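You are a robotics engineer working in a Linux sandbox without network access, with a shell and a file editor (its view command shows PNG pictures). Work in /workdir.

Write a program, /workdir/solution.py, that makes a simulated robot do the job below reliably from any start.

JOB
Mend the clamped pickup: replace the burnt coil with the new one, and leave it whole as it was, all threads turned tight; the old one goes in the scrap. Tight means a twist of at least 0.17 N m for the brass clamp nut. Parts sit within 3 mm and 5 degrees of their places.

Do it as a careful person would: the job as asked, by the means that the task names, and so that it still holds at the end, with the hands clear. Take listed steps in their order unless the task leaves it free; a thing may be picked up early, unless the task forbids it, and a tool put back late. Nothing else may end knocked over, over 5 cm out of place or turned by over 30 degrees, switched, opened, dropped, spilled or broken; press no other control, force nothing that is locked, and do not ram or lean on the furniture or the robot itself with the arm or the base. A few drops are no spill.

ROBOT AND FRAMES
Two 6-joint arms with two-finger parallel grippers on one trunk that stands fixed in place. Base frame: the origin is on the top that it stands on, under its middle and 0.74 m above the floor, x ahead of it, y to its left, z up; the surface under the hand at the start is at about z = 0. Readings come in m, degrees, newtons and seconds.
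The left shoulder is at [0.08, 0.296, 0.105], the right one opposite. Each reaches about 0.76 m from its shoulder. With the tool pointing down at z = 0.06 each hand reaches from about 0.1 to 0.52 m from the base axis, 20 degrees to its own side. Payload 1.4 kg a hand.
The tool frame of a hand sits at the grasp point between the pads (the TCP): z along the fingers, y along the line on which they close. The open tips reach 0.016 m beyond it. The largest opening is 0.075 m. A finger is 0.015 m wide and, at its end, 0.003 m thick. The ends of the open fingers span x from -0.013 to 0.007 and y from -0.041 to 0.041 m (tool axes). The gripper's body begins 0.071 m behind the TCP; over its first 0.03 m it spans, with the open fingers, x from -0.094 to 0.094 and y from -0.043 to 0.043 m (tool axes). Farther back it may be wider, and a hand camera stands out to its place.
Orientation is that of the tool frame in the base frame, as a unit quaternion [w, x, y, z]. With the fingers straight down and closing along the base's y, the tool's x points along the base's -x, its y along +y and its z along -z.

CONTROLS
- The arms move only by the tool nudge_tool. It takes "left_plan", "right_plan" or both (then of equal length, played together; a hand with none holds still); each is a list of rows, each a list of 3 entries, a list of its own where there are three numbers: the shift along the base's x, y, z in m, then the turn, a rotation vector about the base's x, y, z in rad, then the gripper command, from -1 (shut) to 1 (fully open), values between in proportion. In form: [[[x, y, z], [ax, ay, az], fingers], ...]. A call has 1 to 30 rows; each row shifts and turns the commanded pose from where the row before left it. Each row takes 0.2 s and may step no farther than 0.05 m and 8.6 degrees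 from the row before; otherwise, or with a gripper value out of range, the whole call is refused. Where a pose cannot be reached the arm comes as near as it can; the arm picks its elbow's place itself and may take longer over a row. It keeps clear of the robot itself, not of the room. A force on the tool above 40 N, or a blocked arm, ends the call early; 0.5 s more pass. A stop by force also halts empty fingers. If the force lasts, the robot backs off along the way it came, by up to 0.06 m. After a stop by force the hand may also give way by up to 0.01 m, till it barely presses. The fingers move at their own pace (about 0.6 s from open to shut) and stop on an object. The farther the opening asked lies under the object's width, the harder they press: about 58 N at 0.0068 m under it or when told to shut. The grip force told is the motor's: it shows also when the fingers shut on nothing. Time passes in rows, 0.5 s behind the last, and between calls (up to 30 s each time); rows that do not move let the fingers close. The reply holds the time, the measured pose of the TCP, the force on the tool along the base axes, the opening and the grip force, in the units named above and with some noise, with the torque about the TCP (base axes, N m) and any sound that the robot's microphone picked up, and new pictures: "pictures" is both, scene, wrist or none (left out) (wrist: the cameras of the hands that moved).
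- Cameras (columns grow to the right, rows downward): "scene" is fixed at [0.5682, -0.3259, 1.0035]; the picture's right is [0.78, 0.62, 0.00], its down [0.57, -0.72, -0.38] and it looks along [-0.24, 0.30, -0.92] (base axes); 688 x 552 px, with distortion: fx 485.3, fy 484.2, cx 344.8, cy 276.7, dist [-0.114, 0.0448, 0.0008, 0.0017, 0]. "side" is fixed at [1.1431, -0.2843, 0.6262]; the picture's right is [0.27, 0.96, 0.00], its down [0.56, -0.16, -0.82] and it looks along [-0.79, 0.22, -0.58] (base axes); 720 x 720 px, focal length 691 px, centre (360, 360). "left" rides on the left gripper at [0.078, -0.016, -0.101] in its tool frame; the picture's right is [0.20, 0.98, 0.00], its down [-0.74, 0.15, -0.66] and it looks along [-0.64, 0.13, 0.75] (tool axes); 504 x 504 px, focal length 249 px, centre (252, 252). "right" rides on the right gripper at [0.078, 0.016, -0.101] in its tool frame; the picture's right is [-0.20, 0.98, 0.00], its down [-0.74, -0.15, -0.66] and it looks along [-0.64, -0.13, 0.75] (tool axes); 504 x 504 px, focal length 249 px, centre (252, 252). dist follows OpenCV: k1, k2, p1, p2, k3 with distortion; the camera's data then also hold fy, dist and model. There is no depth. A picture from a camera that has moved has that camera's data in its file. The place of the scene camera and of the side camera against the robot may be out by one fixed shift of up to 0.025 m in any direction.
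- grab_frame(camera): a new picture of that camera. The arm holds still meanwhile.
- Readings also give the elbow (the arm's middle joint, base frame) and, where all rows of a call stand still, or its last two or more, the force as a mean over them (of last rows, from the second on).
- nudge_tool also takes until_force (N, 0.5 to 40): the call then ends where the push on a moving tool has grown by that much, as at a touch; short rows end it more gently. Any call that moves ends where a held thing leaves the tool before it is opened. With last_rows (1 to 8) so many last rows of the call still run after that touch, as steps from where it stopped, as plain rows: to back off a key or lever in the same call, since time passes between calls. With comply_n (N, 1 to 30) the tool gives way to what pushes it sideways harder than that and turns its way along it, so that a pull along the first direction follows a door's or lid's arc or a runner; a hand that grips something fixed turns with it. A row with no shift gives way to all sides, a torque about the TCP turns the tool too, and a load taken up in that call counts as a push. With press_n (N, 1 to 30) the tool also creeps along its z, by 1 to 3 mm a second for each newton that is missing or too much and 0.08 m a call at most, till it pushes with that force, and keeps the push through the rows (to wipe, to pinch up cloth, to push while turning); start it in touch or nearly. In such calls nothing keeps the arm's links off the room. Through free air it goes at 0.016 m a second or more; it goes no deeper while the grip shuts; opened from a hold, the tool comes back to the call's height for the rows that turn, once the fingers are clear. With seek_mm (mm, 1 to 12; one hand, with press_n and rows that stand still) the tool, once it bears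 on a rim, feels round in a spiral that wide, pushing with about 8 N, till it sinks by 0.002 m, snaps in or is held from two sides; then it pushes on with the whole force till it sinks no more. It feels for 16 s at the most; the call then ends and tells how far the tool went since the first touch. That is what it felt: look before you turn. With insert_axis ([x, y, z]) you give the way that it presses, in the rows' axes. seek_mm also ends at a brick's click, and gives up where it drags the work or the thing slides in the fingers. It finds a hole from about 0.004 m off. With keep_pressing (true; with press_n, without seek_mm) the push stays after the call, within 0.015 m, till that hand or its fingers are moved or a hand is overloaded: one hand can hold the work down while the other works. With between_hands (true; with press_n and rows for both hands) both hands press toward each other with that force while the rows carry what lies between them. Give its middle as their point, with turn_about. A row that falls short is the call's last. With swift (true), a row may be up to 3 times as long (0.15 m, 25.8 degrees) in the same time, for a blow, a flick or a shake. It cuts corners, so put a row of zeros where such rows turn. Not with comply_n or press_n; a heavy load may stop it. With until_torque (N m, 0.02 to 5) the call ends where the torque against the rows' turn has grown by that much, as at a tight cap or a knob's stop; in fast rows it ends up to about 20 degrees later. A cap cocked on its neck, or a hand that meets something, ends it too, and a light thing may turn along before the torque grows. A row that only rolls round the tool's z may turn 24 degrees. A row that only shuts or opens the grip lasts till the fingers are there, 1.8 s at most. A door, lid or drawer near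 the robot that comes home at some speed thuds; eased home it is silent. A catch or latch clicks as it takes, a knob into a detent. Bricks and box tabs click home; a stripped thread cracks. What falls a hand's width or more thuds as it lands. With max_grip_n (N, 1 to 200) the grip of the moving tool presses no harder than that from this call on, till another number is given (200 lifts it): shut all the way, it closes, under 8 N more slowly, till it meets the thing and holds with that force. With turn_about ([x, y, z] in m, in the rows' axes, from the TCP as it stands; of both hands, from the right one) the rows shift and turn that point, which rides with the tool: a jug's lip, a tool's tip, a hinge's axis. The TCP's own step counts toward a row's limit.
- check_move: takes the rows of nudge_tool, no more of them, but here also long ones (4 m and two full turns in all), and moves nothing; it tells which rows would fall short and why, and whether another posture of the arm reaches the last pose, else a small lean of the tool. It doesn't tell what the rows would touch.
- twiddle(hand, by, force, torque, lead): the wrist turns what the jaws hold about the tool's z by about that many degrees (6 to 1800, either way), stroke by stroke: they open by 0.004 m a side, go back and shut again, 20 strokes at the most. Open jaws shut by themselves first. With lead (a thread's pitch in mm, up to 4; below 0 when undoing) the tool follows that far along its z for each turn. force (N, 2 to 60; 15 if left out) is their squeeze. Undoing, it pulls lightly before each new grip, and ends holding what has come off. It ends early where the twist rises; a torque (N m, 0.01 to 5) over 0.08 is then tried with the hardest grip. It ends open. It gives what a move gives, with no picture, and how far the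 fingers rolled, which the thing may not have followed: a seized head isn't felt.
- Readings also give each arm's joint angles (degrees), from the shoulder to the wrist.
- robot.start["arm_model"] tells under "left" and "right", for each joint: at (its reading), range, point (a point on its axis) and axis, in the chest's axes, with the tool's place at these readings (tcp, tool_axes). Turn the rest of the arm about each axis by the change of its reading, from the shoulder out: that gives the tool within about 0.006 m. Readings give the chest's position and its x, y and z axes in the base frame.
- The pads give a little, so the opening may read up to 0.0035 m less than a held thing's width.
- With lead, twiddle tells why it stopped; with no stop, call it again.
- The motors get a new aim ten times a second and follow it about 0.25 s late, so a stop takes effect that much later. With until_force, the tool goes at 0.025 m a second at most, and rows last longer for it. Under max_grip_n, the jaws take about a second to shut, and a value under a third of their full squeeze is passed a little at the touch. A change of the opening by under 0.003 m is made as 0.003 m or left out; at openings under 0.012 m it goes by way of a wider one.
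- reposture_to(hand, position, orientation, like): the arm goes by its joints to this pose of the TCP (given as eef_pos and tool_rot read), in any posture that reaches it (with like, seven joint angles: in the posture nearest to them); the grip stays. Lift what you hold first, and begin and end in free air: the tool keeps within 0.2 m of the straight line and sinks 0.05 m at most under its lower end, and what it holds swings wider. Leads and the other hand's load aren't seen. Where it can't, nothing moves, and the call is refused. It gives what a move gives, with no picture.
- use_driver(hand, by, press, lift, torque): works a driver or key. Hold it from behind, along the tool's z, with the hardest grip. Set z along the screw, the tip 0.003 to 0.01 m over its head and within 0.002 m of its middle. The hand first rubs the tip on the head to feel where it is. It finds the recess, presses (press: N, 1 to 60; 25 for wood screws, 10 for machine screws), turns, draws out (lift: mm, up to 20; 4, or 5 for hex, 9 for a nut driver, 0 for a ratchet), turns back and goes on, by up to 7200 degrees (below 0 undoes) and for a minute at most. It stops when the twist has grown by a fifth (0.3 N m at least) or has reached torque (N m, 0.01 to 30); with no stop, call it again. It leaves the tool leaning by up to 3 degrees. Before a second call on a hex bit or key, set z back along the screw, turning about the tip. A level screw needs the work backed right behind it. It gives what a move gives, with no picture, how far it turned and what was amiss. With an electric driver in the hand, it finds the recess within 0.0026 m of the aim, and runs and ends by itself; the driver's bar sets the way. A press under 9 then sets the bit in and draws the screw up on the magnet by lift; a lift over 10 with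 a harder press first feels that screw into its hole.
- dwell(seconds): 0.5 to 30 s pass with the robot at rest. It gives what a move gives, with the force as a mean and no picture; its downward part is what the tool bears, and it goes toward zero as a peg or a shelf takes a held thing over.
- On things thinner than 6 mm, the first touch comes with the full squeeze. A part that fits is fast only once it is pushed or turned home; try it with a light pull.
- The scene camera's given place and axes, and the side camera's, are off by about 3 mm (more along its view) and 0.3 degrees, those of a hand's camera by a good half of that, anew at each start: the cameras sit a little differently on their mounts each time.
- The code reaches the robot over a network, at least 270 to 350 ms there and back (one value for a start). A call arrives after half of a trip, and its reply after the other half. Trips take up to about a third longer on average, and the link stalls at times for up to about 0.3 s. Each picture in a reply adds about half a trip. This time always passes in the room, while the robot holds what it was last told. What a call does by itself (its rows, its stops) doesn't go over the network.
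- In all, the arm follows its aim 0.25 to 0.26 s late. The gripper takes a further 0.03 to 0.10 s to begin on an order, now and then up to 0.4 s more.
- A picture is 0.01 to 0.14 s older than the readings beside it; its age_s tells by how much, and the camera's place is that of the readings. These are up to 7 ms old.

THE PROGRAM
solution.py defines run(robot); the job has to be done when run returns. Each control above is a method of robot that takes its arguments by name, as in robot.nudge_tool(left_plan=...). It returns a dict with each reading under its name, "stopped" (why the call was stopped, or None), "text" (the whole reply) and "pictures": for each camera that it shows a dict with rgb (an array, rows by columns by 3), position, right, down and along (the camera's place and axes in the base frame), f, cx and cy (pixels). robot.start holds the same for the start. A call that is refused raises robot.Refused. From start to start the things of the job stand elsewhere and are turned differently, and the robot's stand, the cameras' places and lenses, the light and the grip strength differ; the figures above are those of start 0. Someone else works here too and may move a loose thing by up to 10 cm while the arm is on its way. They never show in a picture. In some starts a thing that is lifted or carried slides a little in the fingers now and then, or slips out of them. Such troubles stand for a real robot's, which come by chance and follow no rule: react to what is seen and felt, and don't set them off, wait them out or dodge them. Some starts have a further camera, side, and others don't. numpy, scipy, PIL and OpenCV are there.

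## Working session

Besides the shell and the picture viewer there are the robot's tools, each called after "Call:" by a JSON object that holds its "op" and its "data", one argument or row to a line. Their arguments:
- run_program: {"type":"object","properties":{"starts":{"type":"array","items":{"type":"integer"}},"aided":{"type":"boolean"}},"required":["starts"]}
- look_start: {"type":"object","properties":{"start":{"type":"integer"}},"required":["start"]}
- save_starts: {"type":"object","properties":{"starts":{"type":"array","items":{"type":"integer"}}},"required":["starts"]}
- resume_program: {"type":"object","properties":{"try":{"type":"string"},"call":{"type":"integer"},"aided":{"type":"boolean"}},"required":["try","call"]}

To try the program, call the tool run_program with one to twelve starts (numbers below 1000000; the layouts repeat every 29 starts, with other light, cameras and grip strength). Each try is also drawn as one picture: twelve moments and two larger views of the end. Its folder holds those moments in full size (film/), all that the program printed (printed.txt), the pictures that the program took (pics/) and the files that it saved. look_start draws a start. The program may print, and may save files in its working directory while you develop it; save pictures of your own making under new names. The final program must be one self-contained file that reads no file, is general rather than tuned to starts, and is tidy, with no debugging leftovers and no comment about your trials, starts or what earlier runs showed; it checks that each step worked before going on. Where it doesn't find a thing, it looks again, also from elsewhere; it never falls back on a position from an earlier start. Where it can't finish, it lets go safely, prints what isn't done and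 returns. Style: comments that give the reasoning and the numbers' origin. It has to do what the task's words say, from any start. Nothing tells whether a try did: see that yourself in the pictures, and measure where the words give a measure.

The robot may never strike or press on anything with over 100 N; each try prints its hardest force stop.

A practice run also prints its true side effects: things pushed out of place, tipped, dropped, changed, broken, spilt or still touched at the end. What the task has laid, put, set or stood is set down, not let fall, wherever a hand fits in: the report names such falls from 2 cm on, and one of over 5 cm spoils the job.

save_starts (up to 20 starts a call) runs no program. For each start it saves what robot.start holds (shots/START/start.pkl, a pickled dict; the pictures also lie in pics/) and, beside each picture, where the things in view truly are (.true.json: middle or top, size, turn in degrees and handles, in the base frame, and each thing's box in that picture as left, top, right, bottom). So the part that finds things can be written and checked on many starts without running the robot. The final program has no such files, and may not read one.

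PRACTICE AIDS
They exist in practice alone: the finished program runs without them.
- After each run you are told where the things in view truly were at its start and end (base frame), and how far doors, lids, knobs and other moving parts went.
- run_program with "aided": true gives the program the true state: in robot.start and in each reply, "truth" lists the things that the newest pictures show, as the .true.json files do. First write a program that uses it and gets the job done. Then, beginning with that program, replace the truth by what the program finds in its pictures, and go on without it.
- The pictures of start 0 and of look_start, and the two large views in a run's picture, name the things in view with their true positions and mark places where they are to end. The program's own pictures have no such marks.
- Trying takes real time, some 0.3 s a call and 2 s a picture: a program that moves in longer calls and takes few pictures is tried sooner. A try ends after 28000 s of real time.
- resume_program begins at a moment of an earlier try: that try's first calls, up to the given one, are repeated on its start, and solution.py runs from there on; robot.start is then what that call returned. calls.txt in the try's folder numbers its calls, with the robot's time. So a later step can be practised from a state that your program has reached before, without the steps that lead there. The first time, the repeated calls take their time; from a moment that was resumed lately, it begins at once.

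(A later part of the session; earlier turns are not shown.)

```bash
cd /workdir && cat src/f_job.py | head -420
```

```text
# ---------------------------------------------------------------- the job

TRAVEL = 0.105  # TCP height at which a held part clears the studs by 2 cm
GRIP = 40  # N for carrying and for running the nuts
TRIES = 8  # for each step
PLAY = 0.022  # how much wider than a part the fingers open
PAD = np.array([-0.002, 0, TIP])  # middle of the pads' ends in the tool frame
CLEAR, SURE, LIKELY = 0.75, 0.6, 0.35  # shares of matching edges; glare can wash out half of them
TIGHT = 0.34  # N m as read: twice what is asked, as the wrist's friction adds up to 0.1
ELBOW_ROOM = 0.15  # nearer to the robot's mast or to an arm's base, a hand cannot turn freely


def turned(pose, yaw):
    return pose @ level(yaw=yaw)


def turned_like(pose, other):
    """The pose or its half turn, whichever points more nearly as the other does."""
    return turned(pose, 180 * (abs(wrapped(yaw_of(pose) - yaw_of(other))) > 90))


def levelled(pose):
    return level(*pose[:3, 3], yaw_of(pose))


def grip_pose(height, yaw=0.0, pitch=0.0, lean=0.0):
    """The tool's pose in a thing's frame, with the fingertips `height` over its underside."""
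    axes = Rotation.from_euler("ZXY", [yaw, lean, pitch], degrees=True).as_matrix()
    return frame(UP * height, axes) @ DOWN @ frame(-PAD)


def nut_grip(nut, yaw=0.0):
    """The fingertips hold a nut 3.5 mm up its side, clear of the bar, and a little higher when slanted."""
    return grip_pose(0.0035 + 0.004 * np.sin(np.radians(nut.slant)), yaw, nut.slant)


def is_square(grip):
    """Whether a grip is nearly upright, with the pads flat on the thing's sides."""
    return tilt_of(grip) > 165 and abs(grip[2, 1]) < 0.05


class Job:
    def __init__(self, robot):
        self.robot = robot
        self.arms = [Arm(robot, "left"), Arm(robot, "right")]
        self.cameras = [camera for camera in ("scene", "side") if camera in robot.start["pictures"]]
        self.arm = None  # the one that works at the jig
        self.jig, self.tray = Thing("jig", [JIG], not_bench), Thing("scrap tray", [TRAY], red_plastic)
        self.burnt = Thing("burnt coil", COILS, scorched, (0, 0, 0.025), 0.012)
        self.coil = Thing("new coil", COILS, orange, (0, 0, 0.025), 0.012)
        self.cover = Thing("cover", COVERS, cream, (0, 0, 0.025), 0.013)
        self.bar = Thing("clamp bar", BARS, blue_paint, (0, 0, 0.043), 0.023)
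        self.nuts = [Thing("clamp nut", NUTS, brass, (x, 0, 0.053), 0.013) for x in (-STUD_X, STUD_X)]
        self.parts = [self.burnt, self.coil, self.cover, self.bar, *self.nuts]
        self.fitted = {part: part.seat for part in self.parts if part is not self.coil}  # poses on the jig
        self.scene_shift = np.zeros(3)
        self.bench_views = []
        self.turns = dict.fromkeys(self.nuts, 0.0)  # how far each nut has been counted off the bar
        self.roll_ranges = {}
        self.surveyed = False

    def other(self, arm):
        return self.arms[arm is self.arms[0]]

    def nearer_arm(self, thing):
        return min(self.arms, key=lambda arm: norm(arm.pivots[0, :2] - thing.pose[:2, 3]))

    # ------------------------------------------------------------ finding things

    def fixed_view(self, camera):
        picture = self.robot.grab_frame(camera=camera)["pictures"][camera]
        return View(picture, frame(self.scene_shift * (camera == "scene")) @ camera_pose(picture))

    def jig_shape(self, without=None):
        shape = list(JIG)
        if self.cover not in self.fitted:
            shape += MAGNETS + PINS
        for part, pose in self.fitted.items():
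            if part is not without:
                shape += placed(part.shape, pose)
        return shape

    def spot(self, view, thing, low=(0, -0.6), high=(0.95, 0.6)):
        """The best place for a thing in a wide view and its merit, which is about 1.8 for a clear sight."""
        found = []
        for shape in reversed(thing.shapes if thing.astray else [thing.shape]):
            thing.lie(shape)
            for pose, merit in patches(view, thing, low, high, 5):
                if merit > 0.3 and self.is_possible(view, thing, pose):
                    pose, match = locate(view, self.jig_shape() if thing is self.jig else shape, pose, spread(6, 1, 0.5, 4))
                    if thing is self.jig:  # glare may leave nothing of it but the outline
                        match = (match + fit(view, JIG[:1], pose, pose, spread(2, 1, 0.5, 2), reaches=(2, 1.5))[1]) / 2
                    found.append((pose, merit + match))
        return max(found, key=lambda pair: pair[1], default=(None, 0))

    def taken(self, view, pose, thing):
        """Whether what shows at this pose is another part of the same shape."""
        top = moved(pose, UP * thing.height)
        width = thing.width * view.focal[0] / norm(top - view.pose[:3, 3])
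        return any(norm(view.pixels(moved(other.pose, UP * other.height)) - view.pixels(top)) < 0.7 * width
                   for other in self.parts if other is not thing and other.shapes is thing.shapes and other.pose is not None)

    def outlooks(self):
        """Views of the bench: the fixed cameras', then more with each arm swung to the middle."""
        yield from map(self.fixed_view, self.cameras)
        for arm in self.arms:
            self.make_way(arm)
            inward = -45 * np.sign(arm.pivots[0, 1])
            for roll in (0, 70, -70):
                goal = level(*arm.pivots[0, :2], 0.16, inward) @ level(0.28, yaw=roll) @ DOWN
                if arm.is_clear(goal):
                    arm.travel(goal, TRAVEL)
                    yield arm.look()
                    if roll == 0:
                        yield from map(self.fixed_view, self.cameras)

    def find(self, thing):
        """Search the bench. A poorer sight counts only after every outlook has been tried."""
        best = (None, 0)
        for view in self.outlooks():
            best = max(best, self.spot(view, thing), key=lambda pair: pair[1])
            if best[1] > 1.5:
                break
        if best[1] < 1.15:
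            thing.astray = thing in self.parts
            raise Mishap(f"the {thing.name} is nowhere to be seen")
        thing.pose = levelled(best[0])

    def is_possible(self, view, thing, pose):
        """Rule out fits that are seen edge on, as those match any line, or that lie in or on another thing."""
        eye = moved(inv(pose), view.pose[:3, 3])
        in_jig = thing is not self.jig and self.jig.pose is not None and self.jig.lies_under(pose, 0) and pose[2, 3] < 0.012
        too_steep = tilt_of(pose) > (45 if thing.astray else 30)
        return eye[2] > 0.25 * norm(eye) and not (too_steep or in_jig or self.taken(view, pose, thing))

    def sighting(self, arm, view, thing, guess, doubt, without=None):
        """A thing's best pose near a guess, and how well it matches."""
        others = [block for part in (arm.held, without) if part for block in placed(part.shape, part.pose)]
        if thing is self.jig:
            pose, match = locate(view, self.jig_shape(without), guess, doubt, others)
        else:
            jig = placed(self.jig_shape(), self.jig.pose) if self.jig.pose is not None else []
            pose, match = locate(view, thing.shape, guess, doubt, others + jig)
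            match += 0.25 * colour_match(view, thing, pose) - 0.05  # shadow takes away edges, but hardly the colour
            if thing.astray and jig and is_phantom(view, thing, pose, jig):
                match = 0
        return pose, match * self.is_possible(view, thing, pose)

    def see(self, arm, view, thing, near, without=None):
        """Place a thing in a hand picture; `near` says that it was seen from close by before."""
        if thing.astray:
            return self.see_fallen(arm, view, thing)
        # One picture tells depth and tilt poorly, so a calibrated arm is trusted for them.
        last = levelled(thing.pose) if tilt_of(thing.pose) < 7 else thing.pose
        height, tilt = (2, 0.6) if arm.calibrated else (3, 3)
        if arm.calibrated and thing is self.jig:
            last[2, 3], height, tilt = 0, 0.6, 0.25
        pose, match = self.sighting(arm, view, thing, last, spread(2.5, height, tilt, 1.5), without)
        stayed = match > (LIKELY if near else (LIKELY + SURE) / 2) and norm(pose[:3, 3] - last[:3, 3]) < 0.006
        if match < (SURE if stayed else CLEAR):
            floor = last[2, 3] * (last[2, 3] > 0.015 and thing in self.parts)
            guesses = [guess for guess, merit in patches(view, thing, last[:2, 3] - 0.2, last[:2, 3] + 0.2, 3, floor)
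                       if merit > 0.4 and self.is_possible(view, thing, guess)]
            doubt = {self.jig: spread(12, height if arm.calibrated else 6, tilt, 5),
                     self.tray: spread(15, 12, 3, 5)}.get(thing, spread(12, 5, 8, 0.1 if thing.round else 5))
            for guess in [last] + guesses:
                if match < SURE or (match < CLEAR and norm(guess[:3, 3] - pose[:3, 3]) < 0.05):
                    other, better = self.sighting(arm, view, thing, turned_like(guess, last), doubt, without)
                    if better > max(match + 0.1, SURE):
                        pose, match, stayed = other, better, False
        self.note("see", thing, view, pose, match)
        if match < SURE and not stayed:
            return False
        self.relocate(thing, levelled(pose) if thing is self.tray else pose)
        return True

    def see_fallen(self, arm, view, part):
        """Place a part that may lie any way up, on the bench or on the jig, flat or leaning."""
        last, found = part.pose, [(0, part.shape, part.pose)]
        for floors in ((), (0.003, 0.022, 0.04, 0.055)):
            for shape in part.shapes:
                part.lie(shape)
                guesses = [] if floors else [last]
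                for floor in floors:
                    guesses += [turned_like(guess, last) for guess, merit
                                in patches(view, part, last[:2, 3] - 0.2, last[:2, 3] + 0.2, 5, floor)
                                if merit > 0.25 and self.is_possible(view, part, guess)
                                and (floor < BOARD_TOP or self.jig.lies_under(guess, 0.02))][:2]
                for guess in guesses:
                    doubt = spread(6, 5, 8, 0.1 if part.round else 5) * [1, 1, 1, 2.5 if floors else 1, 1, 1]
                    pose, match = self.sighting(arm, view, part, guess, doubt)
                    found.append((match - tilt_of(pose) / 400, shape, pose))  # lying flat is likelier
            match, shape, pose = max(found, key=lambda entry: entry[0])
            if match > 0.9:
                break
        part.lie(shape)
        self.note("see", part, view, pose, match)
        if match > SURE:
            part.pose = pose
        return match > SURE

    def relocate(self, thing, pose):
        thing.pose = pose
        if thing is self.jig:
            for part, place in self.fitted.items():
                part.pose = pose @ place

    def see_jig(self, view, without=None):
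        if not self.see(self.arm, view, self.jig, True, without):
            self.jig.pose = None
            raise Mishap("the jig is not where it was")
        if self.bar in self.fitted:  # the nuts drag the bar about, so the jig's own edges tell best where its studs are
            others = [Placed(part.shape[0], part.pose) for part in (*self.fitted, self.arm.held) if part]
            standing = level(*self.jig.pose[:2, 3], 0, yaw_of(self.jig.pose))
            pose, match = fit(view, JIG, self.jig.pose, standing, spread(2.5, 0.6, 0.25, 1.5), others)
            if match > SURE:
                self.relocate(self.jig, pose)

    def see_held(self, arm, view):
        """The pads fix a held thing sideways; along them it may have slid or tipped.

        Edges behind it can draw a fit aside, so only a clearly better one replaces the last.
        """
        thing = arm.held
        pose = last = arm.pose @ arm.grasp
        match = max(fit(view, thing.shape, last, last, spread(0.001, 0.001, 0.001, 0.001), reaches=(2,))[1], LIKELY - 0.1)
        doubt = np.r_[0.003, 0.001, 0.003, np.radians([1.5, 3 if thing.round else 5, 1.5])]
        for widening in (1, np.array([3, 1, 2, 1, 3, 1])):
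            other, better = locate(view, thing.shape, last, doubt * widening)
            if better > match + 0.1:
                pose, match = other, better
            if match > SURE:
                break
        self.note("held", thing, view, pose, match)
        thing.pose, arm.grasp = pose, inv(arm.pose) @ pose

    def see_fitted(self, view, part):
        """Measure how a part sits on the jig; returns its pose in the jig's frame, or None if it is not there."""
        self.see_jig(view, without=part)
        others = placed(self.jig_shape(without=part)[len(JIG):], self.jig.pose)
        doubt = spread(0.4, 2.5, 0.4, 0.1) if part.round else spread(1.5, 2.5, 1.5, 1.5)
        pose, match = locate(view, part.shape, part.pose, doubt, others)
        self.note("fitted", part, view, pose, match)
        if match < LIKELY:
            return None
        place = inv(self.jig.pose) @ pose
        # A nut is free only along its stud; the other parts lie flat and have some play sideways.
        self.fitted[part] = (level(*part.seat[:2, 3], np.clip(place[2, 3] - part.seat[2, 3], 0, THREAD_LENGTH) + part.seat[2, 3])
                             if part.round else level(*place[:2, 3], part.seat[2, 3], yaw_of(place)))
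        return place

    def note(self, *args):
        pass

    # ------------------------------------------------------------ choosing poses and places

    def headroom(self, points, without):
        """Height of points over the bench and over all that lies on it."""
        blocks = placed(self.jig_shape(without), self.jig.pose) if self.jig.pose is not None else []
        for thing in (self.tray, *self.parts):
            if thing.pose is not None and thing is not without and thing not in self.fitted:
                blocks += placed(thing.shape[:1], thing.pose)
        bench = min(0, without.pose[2, 3])  # the arm's errors can make it seem a little lower
        return np.min([points[..., 2] - bench] + [block.headroom(points) for block in blocks], axis=0)

    def choose(self, arm, goals, costs, check=True, onward=()):
        """Index of the cheapest tool pose that the arm can come down on and go `onward` from, or None.

        A wrist rolled far round and an arm stretched far out add to the cost.
        """
        goals = np.array(goals)
        angles, reached = arm.solve(goals)
        costs = costs + (angles[:, 5] / 120) ** 4 + (np.maximum(0, 45 - angles[:, 2]) / 8) ** 2
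        costs[~reached] = np.inf
        for _ in range(20):
            index = costs.argmin()
            if costs[index] == np.inf:
                break
            above = arm.drawn_in([lifted(goals[index], max(0, TRAVEL - goals[index][2, 3]))])
            poses = [*above, goals[index], *(goals[index] @ step for step in onward)]
            if arm.solve(above, 0)[1].all() and (not check or arm.is_clear(*poses)):
                return index
            # Poses within 3 cm and 25 degrees of a blocked one are likely to be blocked too.
            change = inv(goals[index]) @ goals
            costs += 3 * ((norm(change[:, :3, 3], axis=1) < 0.03) & (norm(rotation_vector(change), axis=1) < 0.44))
            costs[index] = np.inf
        return None

    def best_grip(self, arm, thing, check=True):
        """The tool's pose in the thing's frame for taking it, or None; far things need a slanted hand."""
        gaps = [0.003 if thing in self.fitted else 0.002] * (not thing.sideways) + [0.4 * thing.height] * thing.astray
        options = grid(gaps, np.arange(0, 360, 30 if thing.round else 180), steps(40, 10), steps(12, 6)).reshape(-1, 4)
        grips = [grip_pose(gap + 0.01 * np.sin(np.radians(abs(pitch))) + 0.025 * np.sin(np.radians(abs(lean))), yaw, pitch, lean)
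                 for gap, yaw, pitch, lean in options]
        goals = [thing.pose @ grip for grip in grips]
        points = hand_points(thing.width + PLAY)
        room = self.headroom(np.array([moved(goal, points[points[:, 2] < 0.01]) for goal in goals]), thing).min(axis=1)
        costs = abs(options - [0, 0, min(thing.slant, 10), 0]) @ [100, 0, 1 / 20, 1 / 4] + 500 * np.maximum(0, 0.006 - room)
        if thing.grip is not None:  # the grip it came off with puts it back the same way round
            costs = costs + np.array([norm(rotation_vector(inv(thing.grip) @ grip)) for grip in grips]) / 3
        index = self.choose(arm, goals, costs, check=check)
        return None if index is None else grips[index]

    def free_places(self, thing, near, yaw, beyond=0.0):
        """Level poses on bare mat or bare board with room for the fingers, nearest first.

        Those with so much more room `beyond` both ends of the thing come before all others.
        """
        cell = 0.005
        points = grid(np.arange(0, 0.65, cell), np.arange(-0.6, 0.6, cell), 0)[:, :, 0]
        fresh = self.fixed_view("scene")
        views = self.bench_views + [fresh]
        votes = [np.nansum([view.share(colour, points + UP * height) for view in views], axis=0)
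                 for colour, height in ((mat, 0), (board, BOARD_TOP))]
        surfaces = [(votes[0] > 0) & (votes[1] == 0), (votes[1] > 0) & (votes[0] == 0)]
        # What is neither and wider than any thing of the job may be tall: the leaflet, an arm's base.
        wide = cv2.getStructuringElement(cv2.MORPH_ELLIPSE, (23, 23))
        tall = cv2.morphologyEx(np.uint8(votes[0] + votes[1] == 0), cv2.MORPH_OPEN, wide)
        away = cv2.distanceTransform(1 - tall, cv2.DIST_L2, 5) * cell > 0.1
        away &= points[..., 0] > ELBOW_ROOM
        for arm in self.arms:
            away &= norm(points[..., :2] - arm.pivots[0, :2], axis=2) > ELBOW_ROOM
        used = np.zeros(points.shape[:2], bool)
        for colour in (orange, red_plastic):
            used |= cv2.erode(np.uint8(fresh.share(colour, points + UP * 0.015) == 1), np.ones((3, 3))) > 0
        for other in (self.jig, self.tray, *self.parts):
            if other is not thing and other.pose is not None:
                margin = 0.02 if other is self.jig else 0.008
                local = abs(moved(inv(other.pose), points))
                used |= (local[..., 0] < other.length / 2 + margin) & (local[..., 1] < other.width / 2 + margin)
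        places, width = [], max(thing.width, thing.height)
        for surface, height in zip(surfaces, (0, BOARD_TOP)):
            solid = cv2.morphologyEx(np.uint8(surface), cv2.MORPH_CLOSE, np.ones((2, 2)))
            room = cv2.distanceTransform(solid * ~used, cv2.DIST_L2, 5) * cell
            for turn in steps(0 if thing.round else 90, 22.5):
                heading = level(yaw=yaw + turn)[:2, 0]
                fits, roomy = (np.min([np.roll(room, np.rint(along * heading / cell).astype(int), axis=(0, 1))
                                       for along in np.linspace(-reach, reach, 9)], axis=0) > width / 2 + 0.015
                               for reach in (thing.length - width) / 2 + np.array([0, beyond]))
                fits &= away & (room > width / 2 + 0.022)
                for (x, y, _), is_roomy in zip(points[::3, ::3][fits[::3, ::3]], roomy[::3, ::3][fits[::3, ::3]]):
                    places.append((np.hypot(x - near[0], y - near[1]) + abs(turn) / 2000 - is_roomy, x, y, height, yaw + turn))
        self.note("map", surfaces, away, used)
        return [level(*place[1:]) for place in sorted(places)]

    # ------------------------------------------------------------ taking and setting down

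    def make_way(self, arm):
        """Send the other arm back to where it stood at the start, which is known to be clear."""
        other = self.other(arm)
        if other.held:
            self.park(other, other)
        other.go_home(TRAVEL + 0.02)

    def lose(self, part):
        self.fitted.pop(part, None)
        part.pose, part.astray = None, True

    def clasp(self, arm, thing):
        """Shut the fingers on a thing, with looks on the way down."""
        self.make_way(arm)
        on_jig, near, drags = thing in self.fitted, False, 0
        for _ in range(15):
            grip = self.best_grip(arm, thing, check=not near)
            if grip is None:
                raise Mishap(f"the {arm.side} hand cannot get at the {thing.name}")
            thing.grip, goal = grip, thing.pose @ grip
            arm.opening = thing.width + PLAY
            near = near and norm(rotation_vector(inv(arm.pose) @ goal)) < 0.6
            room = self.headroom(moved(goal, hand_points(arm.opening)), thing).min()
            if near and room < -0.003 and thing.astray and arm.calibrated and drags < 3:
                self.drag_clear(arm, thing)
                near, drags = False, drags + 1
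            elif near:
                arm.settle(lifted(goal, max(thing.height, -room) + 0.006), 0.002)
            else:
                arm.travel(*arm.drawn_in([lifted(goal, 0.05 - min(room, 0))]), TRAVEL)
            view, before, shape = arm.look(), thing.pose, thing.shape
            if on_jig:
                self.see_jig(view)
            elif not self.see(arm, view, thing, near):
                thing.pose = None
                raise Mishap(f"the {thing.name} is not where it was")
            change = untwist(inv(before) @ thing.pose)
            if near and norm(change[:3]) < 0.006 and thing.shape is shape:
                break
            near = norm(change[:3]) < 0.035 and abs(change[5]) < 0.3 and thing.shape is shape
        else:
            raise Mishap(f"the {thing.name} does not hold still in the pictures")
        arm.settle(thing.pose @ grip, 0.0012)
        if abs(arm.shut(GRIP) + 0.001 - thing.width) > 0.004:
            self.lose(thing)
            raise Mishap(f"the fingers missed the {thing.name}")

    def drag_clear(self, arm, part):
        """Press the shut fingertips on a part that lies against another thing, and draw it to where there is room."""
        needed = moved(levelled(part.pose), grid(steps(part.length / 2, 0.004), steps(part.width / 2 + 0.02, 0.004), 0.002))
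        shift = max((0.03 * level(yaw=yaw)[:3, 0] for yaw in range(0, 360, 15)),
                    key=lambda shift: np.mean(self.headroom(np.array([needed + shift / 2, needed + shift]), part) > 0))
        touch = frame(moved(part.pose, UP * part.height)) @ grip_pose(0, yaw_of(arm.pose @ DOWN))
        arm.opening = 0.0
        arm.move(lifted(touch, 0.03))
        arm.settle(lifted(touch, 0.005), 0.002)
        rows, _ = arm.rows_to([frame(shift) @ arm.pose], arm.read_pose, 0.003)
        arm.play([arm.row()] * 6 + rows, press_n=4)
        arm.move(lifted(arm.pose, 0.05))
        arm.open(part.width + PLAY)
        part.pose = frame(shift) @ part.pose

    def take(self, arm, thing):
        self.clasp(arm, thing)
        arm.held, arm.grasp, thing.astray = thing, inv(thing.grip), False
        self.lift(arm)

    def lift(self, arm):
        """Draw the held thing straight up, slowly for as long as it is on the pins or studs."""
        thing, start = arm.held, arm.pose
        place = self.fitted.pop(thing, None)
        stuck = arm.move(lifted(start, thing.entry + 0.004), stride=0.005, bound=True)
        view = arm.look()
```

```bash
cd /workdir && cat src/f_job.py | tail -n +421
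```

```text
        self.see_held(arm, view)
        if place is not None:
            standing = self.jig.pose
            if stuck or not self.see(arm, view, self.jig, near=True) or tilt_of(self.jig.pose) > 2:
                arm.move(start, stride=0.005)  # the jig may have come along: set it back
                arm.open(thing.width + PLAY)
                self.jig.pose, self.fitted[thing] = standing, place
                raise Mishap(f"the {thing.name} did not come off")

    def touch_down(self, arm, goal, snag=0.0, force=6):
        """Lower the tool onto `goal`, or till it bears there or `snag` over it.

        The joints' friction can feign a touch, so a stop anywhere else is passed with more force.
        """
        for more in (0, 3, 6):
            arm.move(lifted(goal, -0.003), stride=0.003, until_force=force + more)
            left = arm.pose[2, 3] - goal[2, 3]
            if left < 0.003 or abs(left - snag) < 0.002:
                break

    def let_go(self, arm, rise=0.04):
        thing = arm.held
        thing.pose = arm.pose @ arm.grasp
        arm.open(thing.width + PLAY)
        back = arm.pose @ level(z=-rise / 2)
        arm.move(back, lifted(back, rise / 2), stride=0.015)

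    def pick_place(self, arm, taker, tools):
        """A free place close by for the held thing, and if it can be, where the `taker` reaches it with an upright hand.

        The arm has to have room for the tool poses, which are given in the place's frame.
        """
        thing, shoulder = arm.held, taker.pivots[0, :2]
        away = (arm.pose @ arm.grasp)[:2, 3] - shoulder
        near = shoulder + away * min(1, EASY_REACH / norm(away))
        places = self.free_places(thing, near, yaw_of(thing.pose), 0.1 * (len(tools) > 1))[:1800]
        if thing.round:
            places = [turned(place, yaw) for place in places[:300] for yaw in (0, -60, 60)]
        index = None
        if places:
            places, points = np.array(places), hand_points(thing.width + PLAY)
            handy = [taker.solve(places @ grip_pose(0.002, yaw), 12)[1] for yaw in (0, 180)]
            costs = np.arange(len(places)) / 100 + 100 * ~(handy[0] | handy[1])
            for goals in (places @ tool for tool in tools):
                room = self.headroom(np.array([moved(goal, points[points[:, 2] < -0.02]) for goal in goals]), thing).min(axis=1)
                costs += np.where(arm.solve(goals)[1], 50 * (room < 0.004), np.inf)
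            index = self.choose(arm, places @ tools[0], costs, onward=[inv(tools[0]) @ tool for tool in tools[1:]])
        if index is None:
            raise Mishap(f"there is no room for the {thing.name}")
        return places[index]

    def park(self, arm, taker, later=()):
        """Set the held thing down, where the hand has room for the `later` poses too.

        One that is held on its side is leaned well past its balance, so that it comes to lie flat.
        """
        thing, lie = arm.held, np.eye(4)
        if thing.sideways:
            lie = frame((0, thing.height / 2, 0), rotation([np.radians(50), 0, 0])) @ level(y=thing.width / 2)
        place = self.pick_place(arm, taker, [lie @ inv(arm.grasp), *later])
        arm.travel(lifted(place, 0.025) @ lie @ inv(arm.grasp), TRAVEL)
        self.see_held(arm, arm.look())
        self.touch_down(arm, place @ lie @ inv(arm.grasp))
        self.let_go(arm, 0.07 if thing.sideways else 0.04)
        if thing.sideways:
            thing.lie(thing.shapes[0])
            thing.pose, thing.astray = place, True
        elif not self.see(arm, arm.look(), thing, near=True):
            thing.pose = None

    def turn_over(self, arm):
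        """Right the held, overturned cover by two quarter turns, standing it on its end in between.

        Close over the bench, the gripper's body allows a slant of 40 degrees.
        """
        cover, yaw = arm.held, 180 * (arm.grasp[0, 0] > 0)
        flat, tall = cover.height / 2, cover.length / 2
        turns = [((flat, -40), (tall, 50)), ((tall, -50), (flat, 40))]
        self.park(arm, arm, [grip_pose(height, yaw, pitch) for turn in turns for height, pitch in turn])
        if cover.pose is None:
            raise Mishap("the cover is not where it was put")
        place, pitch = levelled(cover.pose), 0

        def swing(height, start, end):
            if arm.move(*(place @ grip_pose(height, yaw, angle) for angle in np.linspace(start, end, 13))):
                raise Mishap("the hand was stopped while turning the cover")

        self.lose(cover)  # however this ends, it has to be looked at afresh
        for (start, first), (end, last) in turns:
            swing(tall, pitch, first)
            arm.settle(place @ grip_pose(start, yaw, first), 0.001)
            if abs(arm.shut(GRIP) - cover.width) > 0.004:
                raise Mishap("the fingers missed the cover")
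            swing(tall + 0.015, first, last)
            arm.settle(place @ grip_pose(end + 0.008, yaw, last), 0.001)
            self.touch_down(arm, place @ grip_pose(end, yaw, last))
            arm.open(cover.width + PLAY)
            pitch = last
        arm.move(lifted(arm.pose, 0.05))
        cover.lie(COVER)
        cover.pose = place

    def gets_at(self, arm, thing):
        if self.best_grip(arm, thing, check=False) is None:
            return False
        self.make_way(arm)
        return self.best_grip(arm, thing) is not None

    def fetch(self, arm, thing):
        """Get a loose thing upright into an upright hand. One that lies far off or the wrong way up takes several grips."""
        for _ in range(6):
            if thing.pose is None:
                self.find(thing)
            # The other arm helps only where the thing lies nearer to it and cannot be taken upright.
            grip = self.best_grip(arm, thing, check=False)
            first = arm if grip is not None and is_square(grip) else self.nearer_arm(thing)
            helper = next((one for one in (first, self.other(first)) if self.gets_at(one, thing)), None)
            if helper is None:
                break
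            self.take(helper, thing)
            if helper is arm and thing.upright and is_square(thing.grip):
                return
            if helper is arm and thing.shape is OVERTURNED_COVER:
                self.turn_over(arm)
            else:
                self.park(helper, arm)
        thing.pose = None
        raise Mishap(f"the {thing.name} is out of reach")

    # ------------------------------------------------------------ the jig

    def overlook(self, roll=0):
        """A picture of the whole jig from the working hand, with the wrist rolled about so far."""
        self.make_way(self.arm)
        goals = [self.jig.pose @ grip_pose(0.11, yaw) for yaw in range(0, 360, 30)]
        index = self.choose(self.arm, goals, abs(self.arm.solve(goals)[0][:, 5] - roll) / 30)
        if index is None:
            raise Mishap("the jig is out of reach")
        self.arm.travel(goals[index], TRAVEL)
        return self.arm.look()

    def survey(self):
        """Find the jig, and learn the nearer arm's errors from pictures of it in the poses it will work in."""
        if self.surveyed:
            return
        if self.jig.pose is None:
            self.find(self.jig)
        from_afar = self.jig.pose
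        arm = self.arm = self.nearer_arm(self.jig)
        arm.calibrated = False
        for near in (False, True):
            view = self.overlook()
            if not self.see(arm, view, self.jig, near):
                self.jig.pose = None
                raise Mishap("the jig is not where it seemed to be")
            sightings = [(arm.read_pose, arm.angles, inv(arm.pose) @ self.jig.pose)]
            self.jig.pose = arm.calibrate(sightings)
        pictures = [(view, sightings[0])]
        for nut in self.nuts:
            low, high = self.roll_range(nut)
            for yaw in (low, (low + high) / 2, high):
                arm.travel(self.over_nut(nut, yaw, 0.022), 0.09)
                view = arm.look()
                if self.see(arm, view, self.jig, near=False):
                    sightings.append((arm.read_pose, arm.angles, inv(arm.pose) @ self.jig.pose))
                    pictures.append((view, sightings[-1]))
                    self.jig.pose = arm.calibrate(sightings)
        if len(sightings) < 3:
            raise Mishap("the jig shows too poorly")
        self.surveyed = arm.calibrated = True
        for view, (read_pose, angles, _) in pictures:
            view.pose = arm.corrected(read_pose, angles, arm.offsets) @ arm.mount
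        self.bench_views = [view for view, _ in pictures]
        self.relocate(self.jig, self.jig.pose)
        shift = self.jig.pose[:3, 3] - from_afar[:3, 3]
        if norm(shift) < 0.035:
            self.scene_shift += shift

    def over_nut(self, nut, yaw, rise):
        """The tool's pose for holding a nut that is `rise` over its seat."""
        return frame(moved(self.jig.pose, nut.seat[:3, 3])) @ lifted(nut_grip(nut, yaw), rise)

    def free_headings(self, nut, place):
        """The widest run of tool headings over a nut that the arm's joints, base and mast allow."""
        arm = self.arm
        away = (place - arm.pivots[0]) * [1, 1, 0]
        yaws = np.degrees(np.arctan2(away[1], away[0])) + steps(110, 10)
        nearer = frame(-0.005 * (away / norm(away) + UP))  # the command may have to lead the hand by so much
        goals = np.array([nearer @ self.over_nut(nut, yaw, 0) for yaw in yaws])
        good = arm.solve(goals, 10)[1]
        if good.any() and not arm.is_clear(*goals[good]):
            blocked = [reached and not arm.is_clear(goal) for goal, reached in zip(goals, good)]
            good &= np.convolve(blocked, np.ones(3), "same") == 0  # stay a step off where it is blocked
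        runs = [run for run in np.split(np.arange(len(yaws)), np.flatnonzero(np.diff(good)) + 1) if good[run[0]]]
        return yaws[max(runs, key=len, default=[])]

    def roll_range(self, nut):
        """The first and last heading of a stroke. Close to the arm's base, a hand that leans outward rolls farther."""
        place = moved(self.jig.pose, nut.seat[:3, 3])
        if nut not in self.roll_ranges or norm(place - self.roll_ranges[nut][0]) > 0.004:
            runs = {}
            for nut.slant in (0, 10, 15, 20):
                runs[nut.slant] = self.free_headings(nut, place)
                if len(runs[nut.slant]) > 8:
                    break
            nut.slant, yaws = max(runs.items(), key=lambda entry: len(entry[1]))
            self.note("say", "roll", {slant: len(run) for slant, run in runs.items()})
            if len(yaws) < 3:
                raise Mishap("there is no room to turn a nut")
            self.roll_ranges[nut] = place, yaws[0], yaws[-1]
        return self.roll_ranges[nut][1:]

    def rise_of(self, nut):
        return self.fitted[nut][2, 3] - nut.seat[2, 3]

    def sweep(self, nut, start, end, lead=0.0, step=8.0, **options):
        """Roll about the nut's axis, following its thread if `lead` is given; returns whether it was cut short."""
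        yaws = np.linspace(start, end, 2 + int(abs(end - start) / step))
        rise = self.rise_of(nut)
        return self.arm.move(*(self.over_nut(nut, yaw, rise + lead * (yaw - start) / 360) for yaw in yaws[1:]), **options)

    def straddle(self, nut, end):
        """Bring the open fingers down beside a nut at one end of the roll range, which is returned."""
        arm = self.arm
        self.make_way(arm)
        arm.opening = nut.width + PLAY
        for _ in range(4):
            before, yaws = self.jig.pose, self.roll_range(nut)
            arm.travel(self.over_nut(nut, yaws[end], 0.025), 0.09)
            self.see_fitted(arm.look(), nut)
            if abs(moved(self.jig.pose, nut.seat[:3, 3]) - moved(before, nut.seat[:3, 3])).max() < 0.008:
                arm.settle(self.over_nut(nut, yaws[end], self.rise_of(nut)), 0.002)
                return yaws
        raise Mishap("the jig does not hold still in the pictures")

    def grip_nut(self, nut, yaw, force):
        self.arm.settle(self.over_nut(nut, yaw, self.rise_of(nut)), 0.001)
        if abs(self.arm.shut(force) - 0.023) > 0.003:  # 22.3 mm over its flats, 24 mm over its corners
            raise Mishap("the fingers missed the nut")

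    def unscrew(self, nut):
        """Turn a nut left till it is free, and hold it.

        The turns are counted, with one to spare. Pictures give its rise only to within about
        2 mm, but they tell if the fingers have been slipping.
        """
        turns, free = self.turns, THREAD_LENGTH / PITCH
        turns[nut] = min(turns[nut], free - 0.5)
        low, high = self.straddle(nut, 0)
        for _ in range(100):
            self.see_fitted(self.arm.look(), nut)
            turns[nut] = min(turns[nut], self.rise_of(nut) / PITCH + 4)
            self.grip_nut(nut, low, GRIP if turns[nut] > 1 else FULL_GRIP)
            if turns[nut] >= free + 1:
                self.arm.held, self.arm.grasp = nut, inv(nut_grip(nut))
                return
            if self.sweep(nut, low, high, PITCH * (turns[nut] < free - 0.5), bound=True):
                raise Mishap("the nut does not turn")
            turns[nut] += (high - low) / 360
            self.arm.open(nut.width + PLAY)
            if self.sweep(nut, high, low):
                raise Mishap("the hand was stopped over the nut")
        raise Mishap("the nut does not come off")

    def run_down(self, nut):
        """Turn a nut right till it is about a turn short of the bar; pressed at one end alone, the bar would tip."""
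        turns, jams = self.turns, 0
        low, high = self.straddle(nut, 1)
        for _ in range(100):
            self.see_fitted(self.arm.look(), nut)
            # The thread may catch late, and then the picture knows better than the count.
            turns[nut] = max(turns[nut], self.rise_of(nut) / PITCH - 1)
            self.note("say", "rise", self.rise_of(nut) * 1000, turns[nut])
            if turns[nut] < 1.1:
                return
            end = max(low, high - 360 * (turns[nut] - 1))
            self.grip_nut(nut, high, GRIP)
            if self.sweep(nut, high, end, PITCH, bound=True, until_torque=0.2):
                end, jams = self.heading(low), jams + 1
                if turns[nut] < 2.5:
                    turns[nut] = 1
            turns[nut] -= (high - end) / 360
            self.arm.open(nut.width + PLAY)
            if self.sweep(nut, end, high):
                raise Mishap("the hand was stopped over the nut")
            if jams > 4:
                break
        self.take_off(nut)  # a nut that binds is started afresh, not forced
        raise Mishap("the nut does not run down its thread")

    def heading(self, low):
        return low + (yaw_of(self.arm.pose @ DOWN) - low + 45) % 360 - 45

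    def draw_up(self, nut):
        """Give a nut up to a third of a turn; returns whether it got tight."""
        low, high = self.straddle(nut, 1)
        low = max(low, high - 112)
        self.note("say", "rise", self.rise_of(nut) * 1000)
        self.grip_nut(nut, high, FULL_GRIP)
        tight = False
        # The robot's stop on torque lets go of the twist, so the rest is wound up step by step and read.
        if self.sweep(nut, high, low, PITCH, 4, bound=True, until_torque=0.15):
            for yaw in np.arange(self.heading(low), low, -3):
                self.sweep(nut, yaw, yaw - 3, bound=True)
                tight = self.arm.reading("wrist_torque")[2] > TIGHT - 0.05 and self.twist() > TIGHT
                if tight:
                    break
        self.arm.open(nut.width + PLAY)
        self.arm.move(lifted(self.arm.pose, 0.025))
        return tight

    def tighten(self):
        """Draw the nuts up in turn, till one after the other has been found tight."""
        found_tight = 0
        for visit in range(50):
            found_tight = found_tight + 1 if self.draw_up(self.nuts[visit % 2]) else 0
            if found_tight == 3:
                break
        if found_tight < 3 or max(map(self.rise_of, self.nuts)) > 4 * PITCH:
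            raise Mishap("the nuts are not tight on the bar")

    def twist(self):
        """The torque against a right-hand turn, as the mean of a few noisy readings."""
        torques = []
        for _ in range(3):
            self.arm.play([self.arm.row()])
            torques.append(self.arm.reading("wrist_torque")[2])
        return np.mean(torques)

    def take_off(self, part):
        if part not in self.fitted:  # it was dropped, and has only to be out of the way
            if part.pose is None:
                self.find(part)
            if not self.jig.lies_under(part.pose, 0.02):
                return
            self.fetch(self.arm, part)
        elif part.round:
            self.unscrew(part)
            self.lift(self.arm)
        else:
            self.take(self.arm, part)
        self.park(self.arm, self.arm)

    def line_up(self, part, seat, height, within):
        """Hold the part `height` over its seat, judged by pictures that show both it and the jig."""
        arm = self.arm
        for _ in range(6):
            arm.settle(self.jig.pose @ lifted(seat, height) @ inv(arm.grasp), within / 2)
            error = self.misplacement(part, seat)
            if np.hypot(*error[:2]) + abs(error[5]) * (part.length - part.width) / 2 < within:
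                break

    def misplacement(self, part, seat):
        view = self.arm.look()
        self.see_held(self.arm, view)
        self.see_jig(view)
        self.note("error", untwist(inv(self.jig.pose @ seat) @ part.pose))
        return untwist(inv(self.jig.pose @ seat) @ part.pose)

    def bring_over(self, part):
        """Carry the held part over its place on the jig, and return that place."""
        arm = self.arm
        yaws = range(0, 360, 15) if part.round else (0, 180)
        seats = [turned(lifted(part.seat, THREAD_LENGTH * part.round), yaw) for yaw in yaws]
        for _ in range(4):
            goals = [self.jig.pose @ lifted(seat, STUD_TOP + 0.012 - seat[2, 3]) @ inv(arm.grasp) for seat in seats]
            if part.round:  # with the jig lying across the picture, all of it shows
                low, high = self.roll_range(part)
                costs = [abs((inv(self.jig.pose) @ goal)[0, 0]) + 2 * ((yaw_of(goal @ DOWN) - low) % 360 > high - low)
                         for goal in goals]
            else:
                costs = np.multiply(yaws, part is not self.coil)
            index = self.choose(arm, goals, costs)
            if index is None:
                raise Mishap(f"the {part.name} cannot be held over the jig")
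            arm.travel(goals[index], TRAVEL)
            if norm(self.misplacement(part, seats[index])[:2]) < 0.01:
                return seats[index]
        raise Mishap("the jig does not hold still in the pictures")

    def slip_on(self, part, seat):
        """Lower the held part onto its seat. After a miss, aim a little to each side in turn."""
        arm = self.arm
        entry = part.entry - THREAD_LENGTH * part.round
        aims = 0.0008 * np.array([(0, 0)] * 3 + [(1, 0), (-1, 0), (0, 1), (0, -1), (2, 0), (-2, 0), (0, 2), (0, -2)])
        error = np.zeros(2)
        for misses, aim in enumerate(aims):
            self.line_up(part, seat @ level(*error + aim), entry + 0.0045, 0.001 if part is self.cover else 0.0006)
            height = (inv(self.jig.pose @ seat) @ part.pose)[2, 3]
            self.touch_down(arm, lifted(arm.pose, -height), entry, 6 + 0.4 * misses)
            height = self.misplacement(part, seat)[2]
            if height < 0.003:
                return
            # Pictures err mostly along the line of sight. A part that has missed stands at a known height, which tells how far.
            if abs(height - entry) < 0.0025:
                sight = moved(inv(part.pose) @ arm.pose, arm.mount[:3, 3])
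                error = sight[:2] / sight[2] * (height - entry)
            arm.move(lifted(arm.pose, entry + 0.0045 - height), stride=0.005)
        raise Mishap(f"the {part.name} does not go on")

    def sits(self, part):
        """Whether a picture shows the part on its seat; a nut may be anywhere on its thread."""
        place = self.see_fitted(self.arm.look(), part)
        if place is None:
            return False
        x, y, z = place[:3, 3] - part.seat[:3, 3]
        askew = 0 if part.round else max(abs(wrapped(yaw_of(place), 180)), tilt_of(place))
        return np.hypot(x, y) < 0.0027 and z < 0.0027 + THREAD_LENGTH * part.round and askew < 4

    def put_on(self, part):
        if part not in self.fitted:
            self.fetch(self.arm, part)
            seat = self.bring_over(part)
            self.slip_on(part, seat)
            self.let_go(self.arm, 0.02)
            self.fitted[part] = seat
            if part.round:
                self.turns[part] = THREAD_LENGTH / PITCH
            if not self.sits(part):
                self.lose(part)
                raise Mishap(f"the {part.name} does not sit right")
        if part.round:
            self.run_down(part)

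    # ------------------------------------------------------------ the scrap tray

    def into_tray(self, arm, tray):
        """The tool pose that holds the burnt coil lowest in a tray at that pose.

        A far tray is reached only with the hand slanted outward, over the near rim.
        """
        away = tray[:2, 3] - arm.pivots[0, :2]
        bearing = np.degrees(np.arctan2(away[1], away[0])) - yaw_of(tray)
        hand, inside = hand_points(self.burnt.width + PLAY), TRAY[0].size / 2 - 0.003
        shifts = grid(steps(0.05, 0.006), steps(0.03, 0.006), 0).reshape(-1, 1, 3)
        goals, costs = [], []
        for slant, roll in grid(np.arange(0, 81, 10), steps(120, 15)).reshape(-1, 2):
            tool = frame(axes=Rotation.from_euler("ZYZ", [bearing, -slant, roll], degrees=True).as_matrix()) @ DOWN
            tool = frame(-(tool @ arm.grasp)[:3, 3]) @ tool
            coil, points = moved(tool @ arm.grasp, self.burnt.corners()) + shifts, moved(tool, hand) + shifts
            spare = (inside - abs(coil[..., :2])).min(axis=(1, 2))
            beneath = np.where((inside - abs(points[..., :2])).min(axis=2) > 0.008, TRAY_FLOOR, TRAY_RIM + 0.003)
            heights = np.maximum(TRAY_FLOOR - coil[..., 2].min(), (beneath - points[..., 2]).max(axis=1))
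            for index in np.flatnonzero(spare > 0.003):
                goals.append(tray @ frame(shifts[index, 0] + UP * heights[index]) @ tool)
                costs.append(heights[index] / 0.01 + slant / 40 + 0.015 / spare[index])
        index = self.choose(arm, goals, np.array(costs))
        if index is None:
            self.tray.pose = None
            raise Mishap("the scrap tray is out of reach")
        return goals[index]

    def scrap(self):
        """Lay the burnt coil in the tray, and see that it is there."""
        coil, tray = self.burnt, self.tray
        if tray.pose is None:
            self.find(tray)
        if coil.pose is None:
            self.find(coil)
        if tray.lies_under(coil.pose, -coil.width / 2):
            return
        arm = self.nearer_arm(tray)
        self.fetch(arm, coil)
        for look in range(5):
            # The fixed cameras may put the tray beyond reach, so the first look is from 4 cm nearer.
            away = np.r_[tray.pose[:2, 3] - arm.pivots[0, :2], 0]
            before = tray.pose if look else frame(-0.04 * away / norm(away)) @ tray.pose
            goal = self.into_tray(arm, before)
            arm.travel(*arm.drawn_in([lifted(goal, 0.04 if look else 0.07)]), TRAVEL)
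            view = arm.look()
            self.see_held(arm, view)
            if not self.see(arm, view, tray, near=look > 0):
                tray.pose = None
                raise Mishap("the scrap tray is not where it was")
            if look and norm(tray.pose[:3, 3] - before[:3, 3]) < 0.008:
                break
        goal = tray.pose @ inv(before) @ goal
        above, goal = arm.drawn_in([lifted(goal, 0.025), goal])
        arm.settle(above, 0.002)
        self.touch_down(arm, goal, force=9)  # friction shows more in a long arm
        self.let_go(arm, 0.07)
        view = arm.look()
        self.see(arm, view, tray, near=True)
        floor = moved(tray.pose, grid(steps(0.066, 0.003), steps(0.046, 0.003), 0.012).reshape(-1, 3))
        area = np.nansum(view.share(scorched, floor)) * 0.003 ** 2
        self.note("say", "area", area / (coil.length * coil.width))
        if area < 0.3 * coil.length * coil.width:
            coil.pose = None
            raise Mishap("the burnt coil is not in the scrap tray")

    # ------------------------------------------------------------ the whole job

    def clear_hands(self):
        """Let go of what is not being carried, and rise straight up."""
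        for arm in self.arms:
            if not arm.held and arm.opening == 0:
                arm.open(max(arm.reading("gripper_width"), NUT[0].size[0]) + PLAY)
            pose = arm.pose
            if pose[2, 3] < TRAVEL - 0.01:
                arm.move(*arm.drawn_in([lifted(pose, TRAVEL - pose[2, 3])]), stride=0.01)

    def trace(self, part):
        """Look on and around the jig for a part that went astray. Even on its seat it counts as loose."""
        for roll in (0, -90, 90):  # the fingers hide a part of each picture
            view = self.overlook(roll)
            self.see_jig(view)
            part.pose = self.jig.pose @ lifted(part.seat, THREAD_LENGTH * (part in self.nuts))
            if self.see_fallen(self.arm, view, part):
                return
            part.pose = None

    def recover(self):
        """After a mishap: get the hands free and empty, and make sure of the jig and of what was dropped."""
        self.clear_hands()
        self.roll_ranges.clear()
        if self.jig.pose is None:
            self.surveyed = False
            self.find(self.jig)
        for arm in self.arms:
            if arm.held:
                self.park(arm, arm)
        self.survey()
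        for part in self.parts:
            if part.astray and part.pose is None:
                self.trace(part)

    def attempt(self, step, *parts):
        for earlier in range(TRIES):
            try:
                if earlier:
                    self.recover()
                return step(*parts)
            except (Mishap, self.robot.Refused) as mishap:
                self.note("say", "MISHAP", mishap)
                if earlier == TRIES - 1:
                    raise
                print(f"Trying again: {mishap}.")

    def steps(self):
        return [("finding the jig", self.survey),
                *((f"taking off the {part.name}", self.take_off, part) for part in (*self.nuts, self.bar, self.cover, self.burnt)),
                *((f"fitting the {part.name}", self.put_on, part) for part in (self.coil, self.cover, self.bar, *self.nuts)),
                ("tightening the nuts", self.tighten), ("scrapping the burnt coil", self.scrap)]

    def withdraw(self):
        """Empty the hands gently and take them back to where they started."""
        for arm in self.arms:
            with suppress(Mishap, self.robot.Refused):
                self.clear_hands()
                if arm.held:
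                    self.park(arm, arm)
            with suppress(Mishap, self.robot.Refused):
                if arm.held:  # there is no better place for it than straight below
                    self.touch_down(arm, lifted(arm.pose, -(arm.pose @ arm.grasp)[2, 3]))
                    self.let_go(arm)
                arm.go_home(TRAVEL + 0.02)


def run(robot):
    job = Job(robot)
    steps = job.steps()
    try:
        while steps:
            job.attempt(*steps[0][1:])
            steps.pop(0)
        print("The pickup is mended, and the burnt coil is in the scrap.")
    except Exception as trouble:  # whatever it was, the hands must not stay where they are
        print(f"Stopped: {trouble}. Not done: {', '.join(step[0] for step in steps)}.")
    job.withdraw()
```

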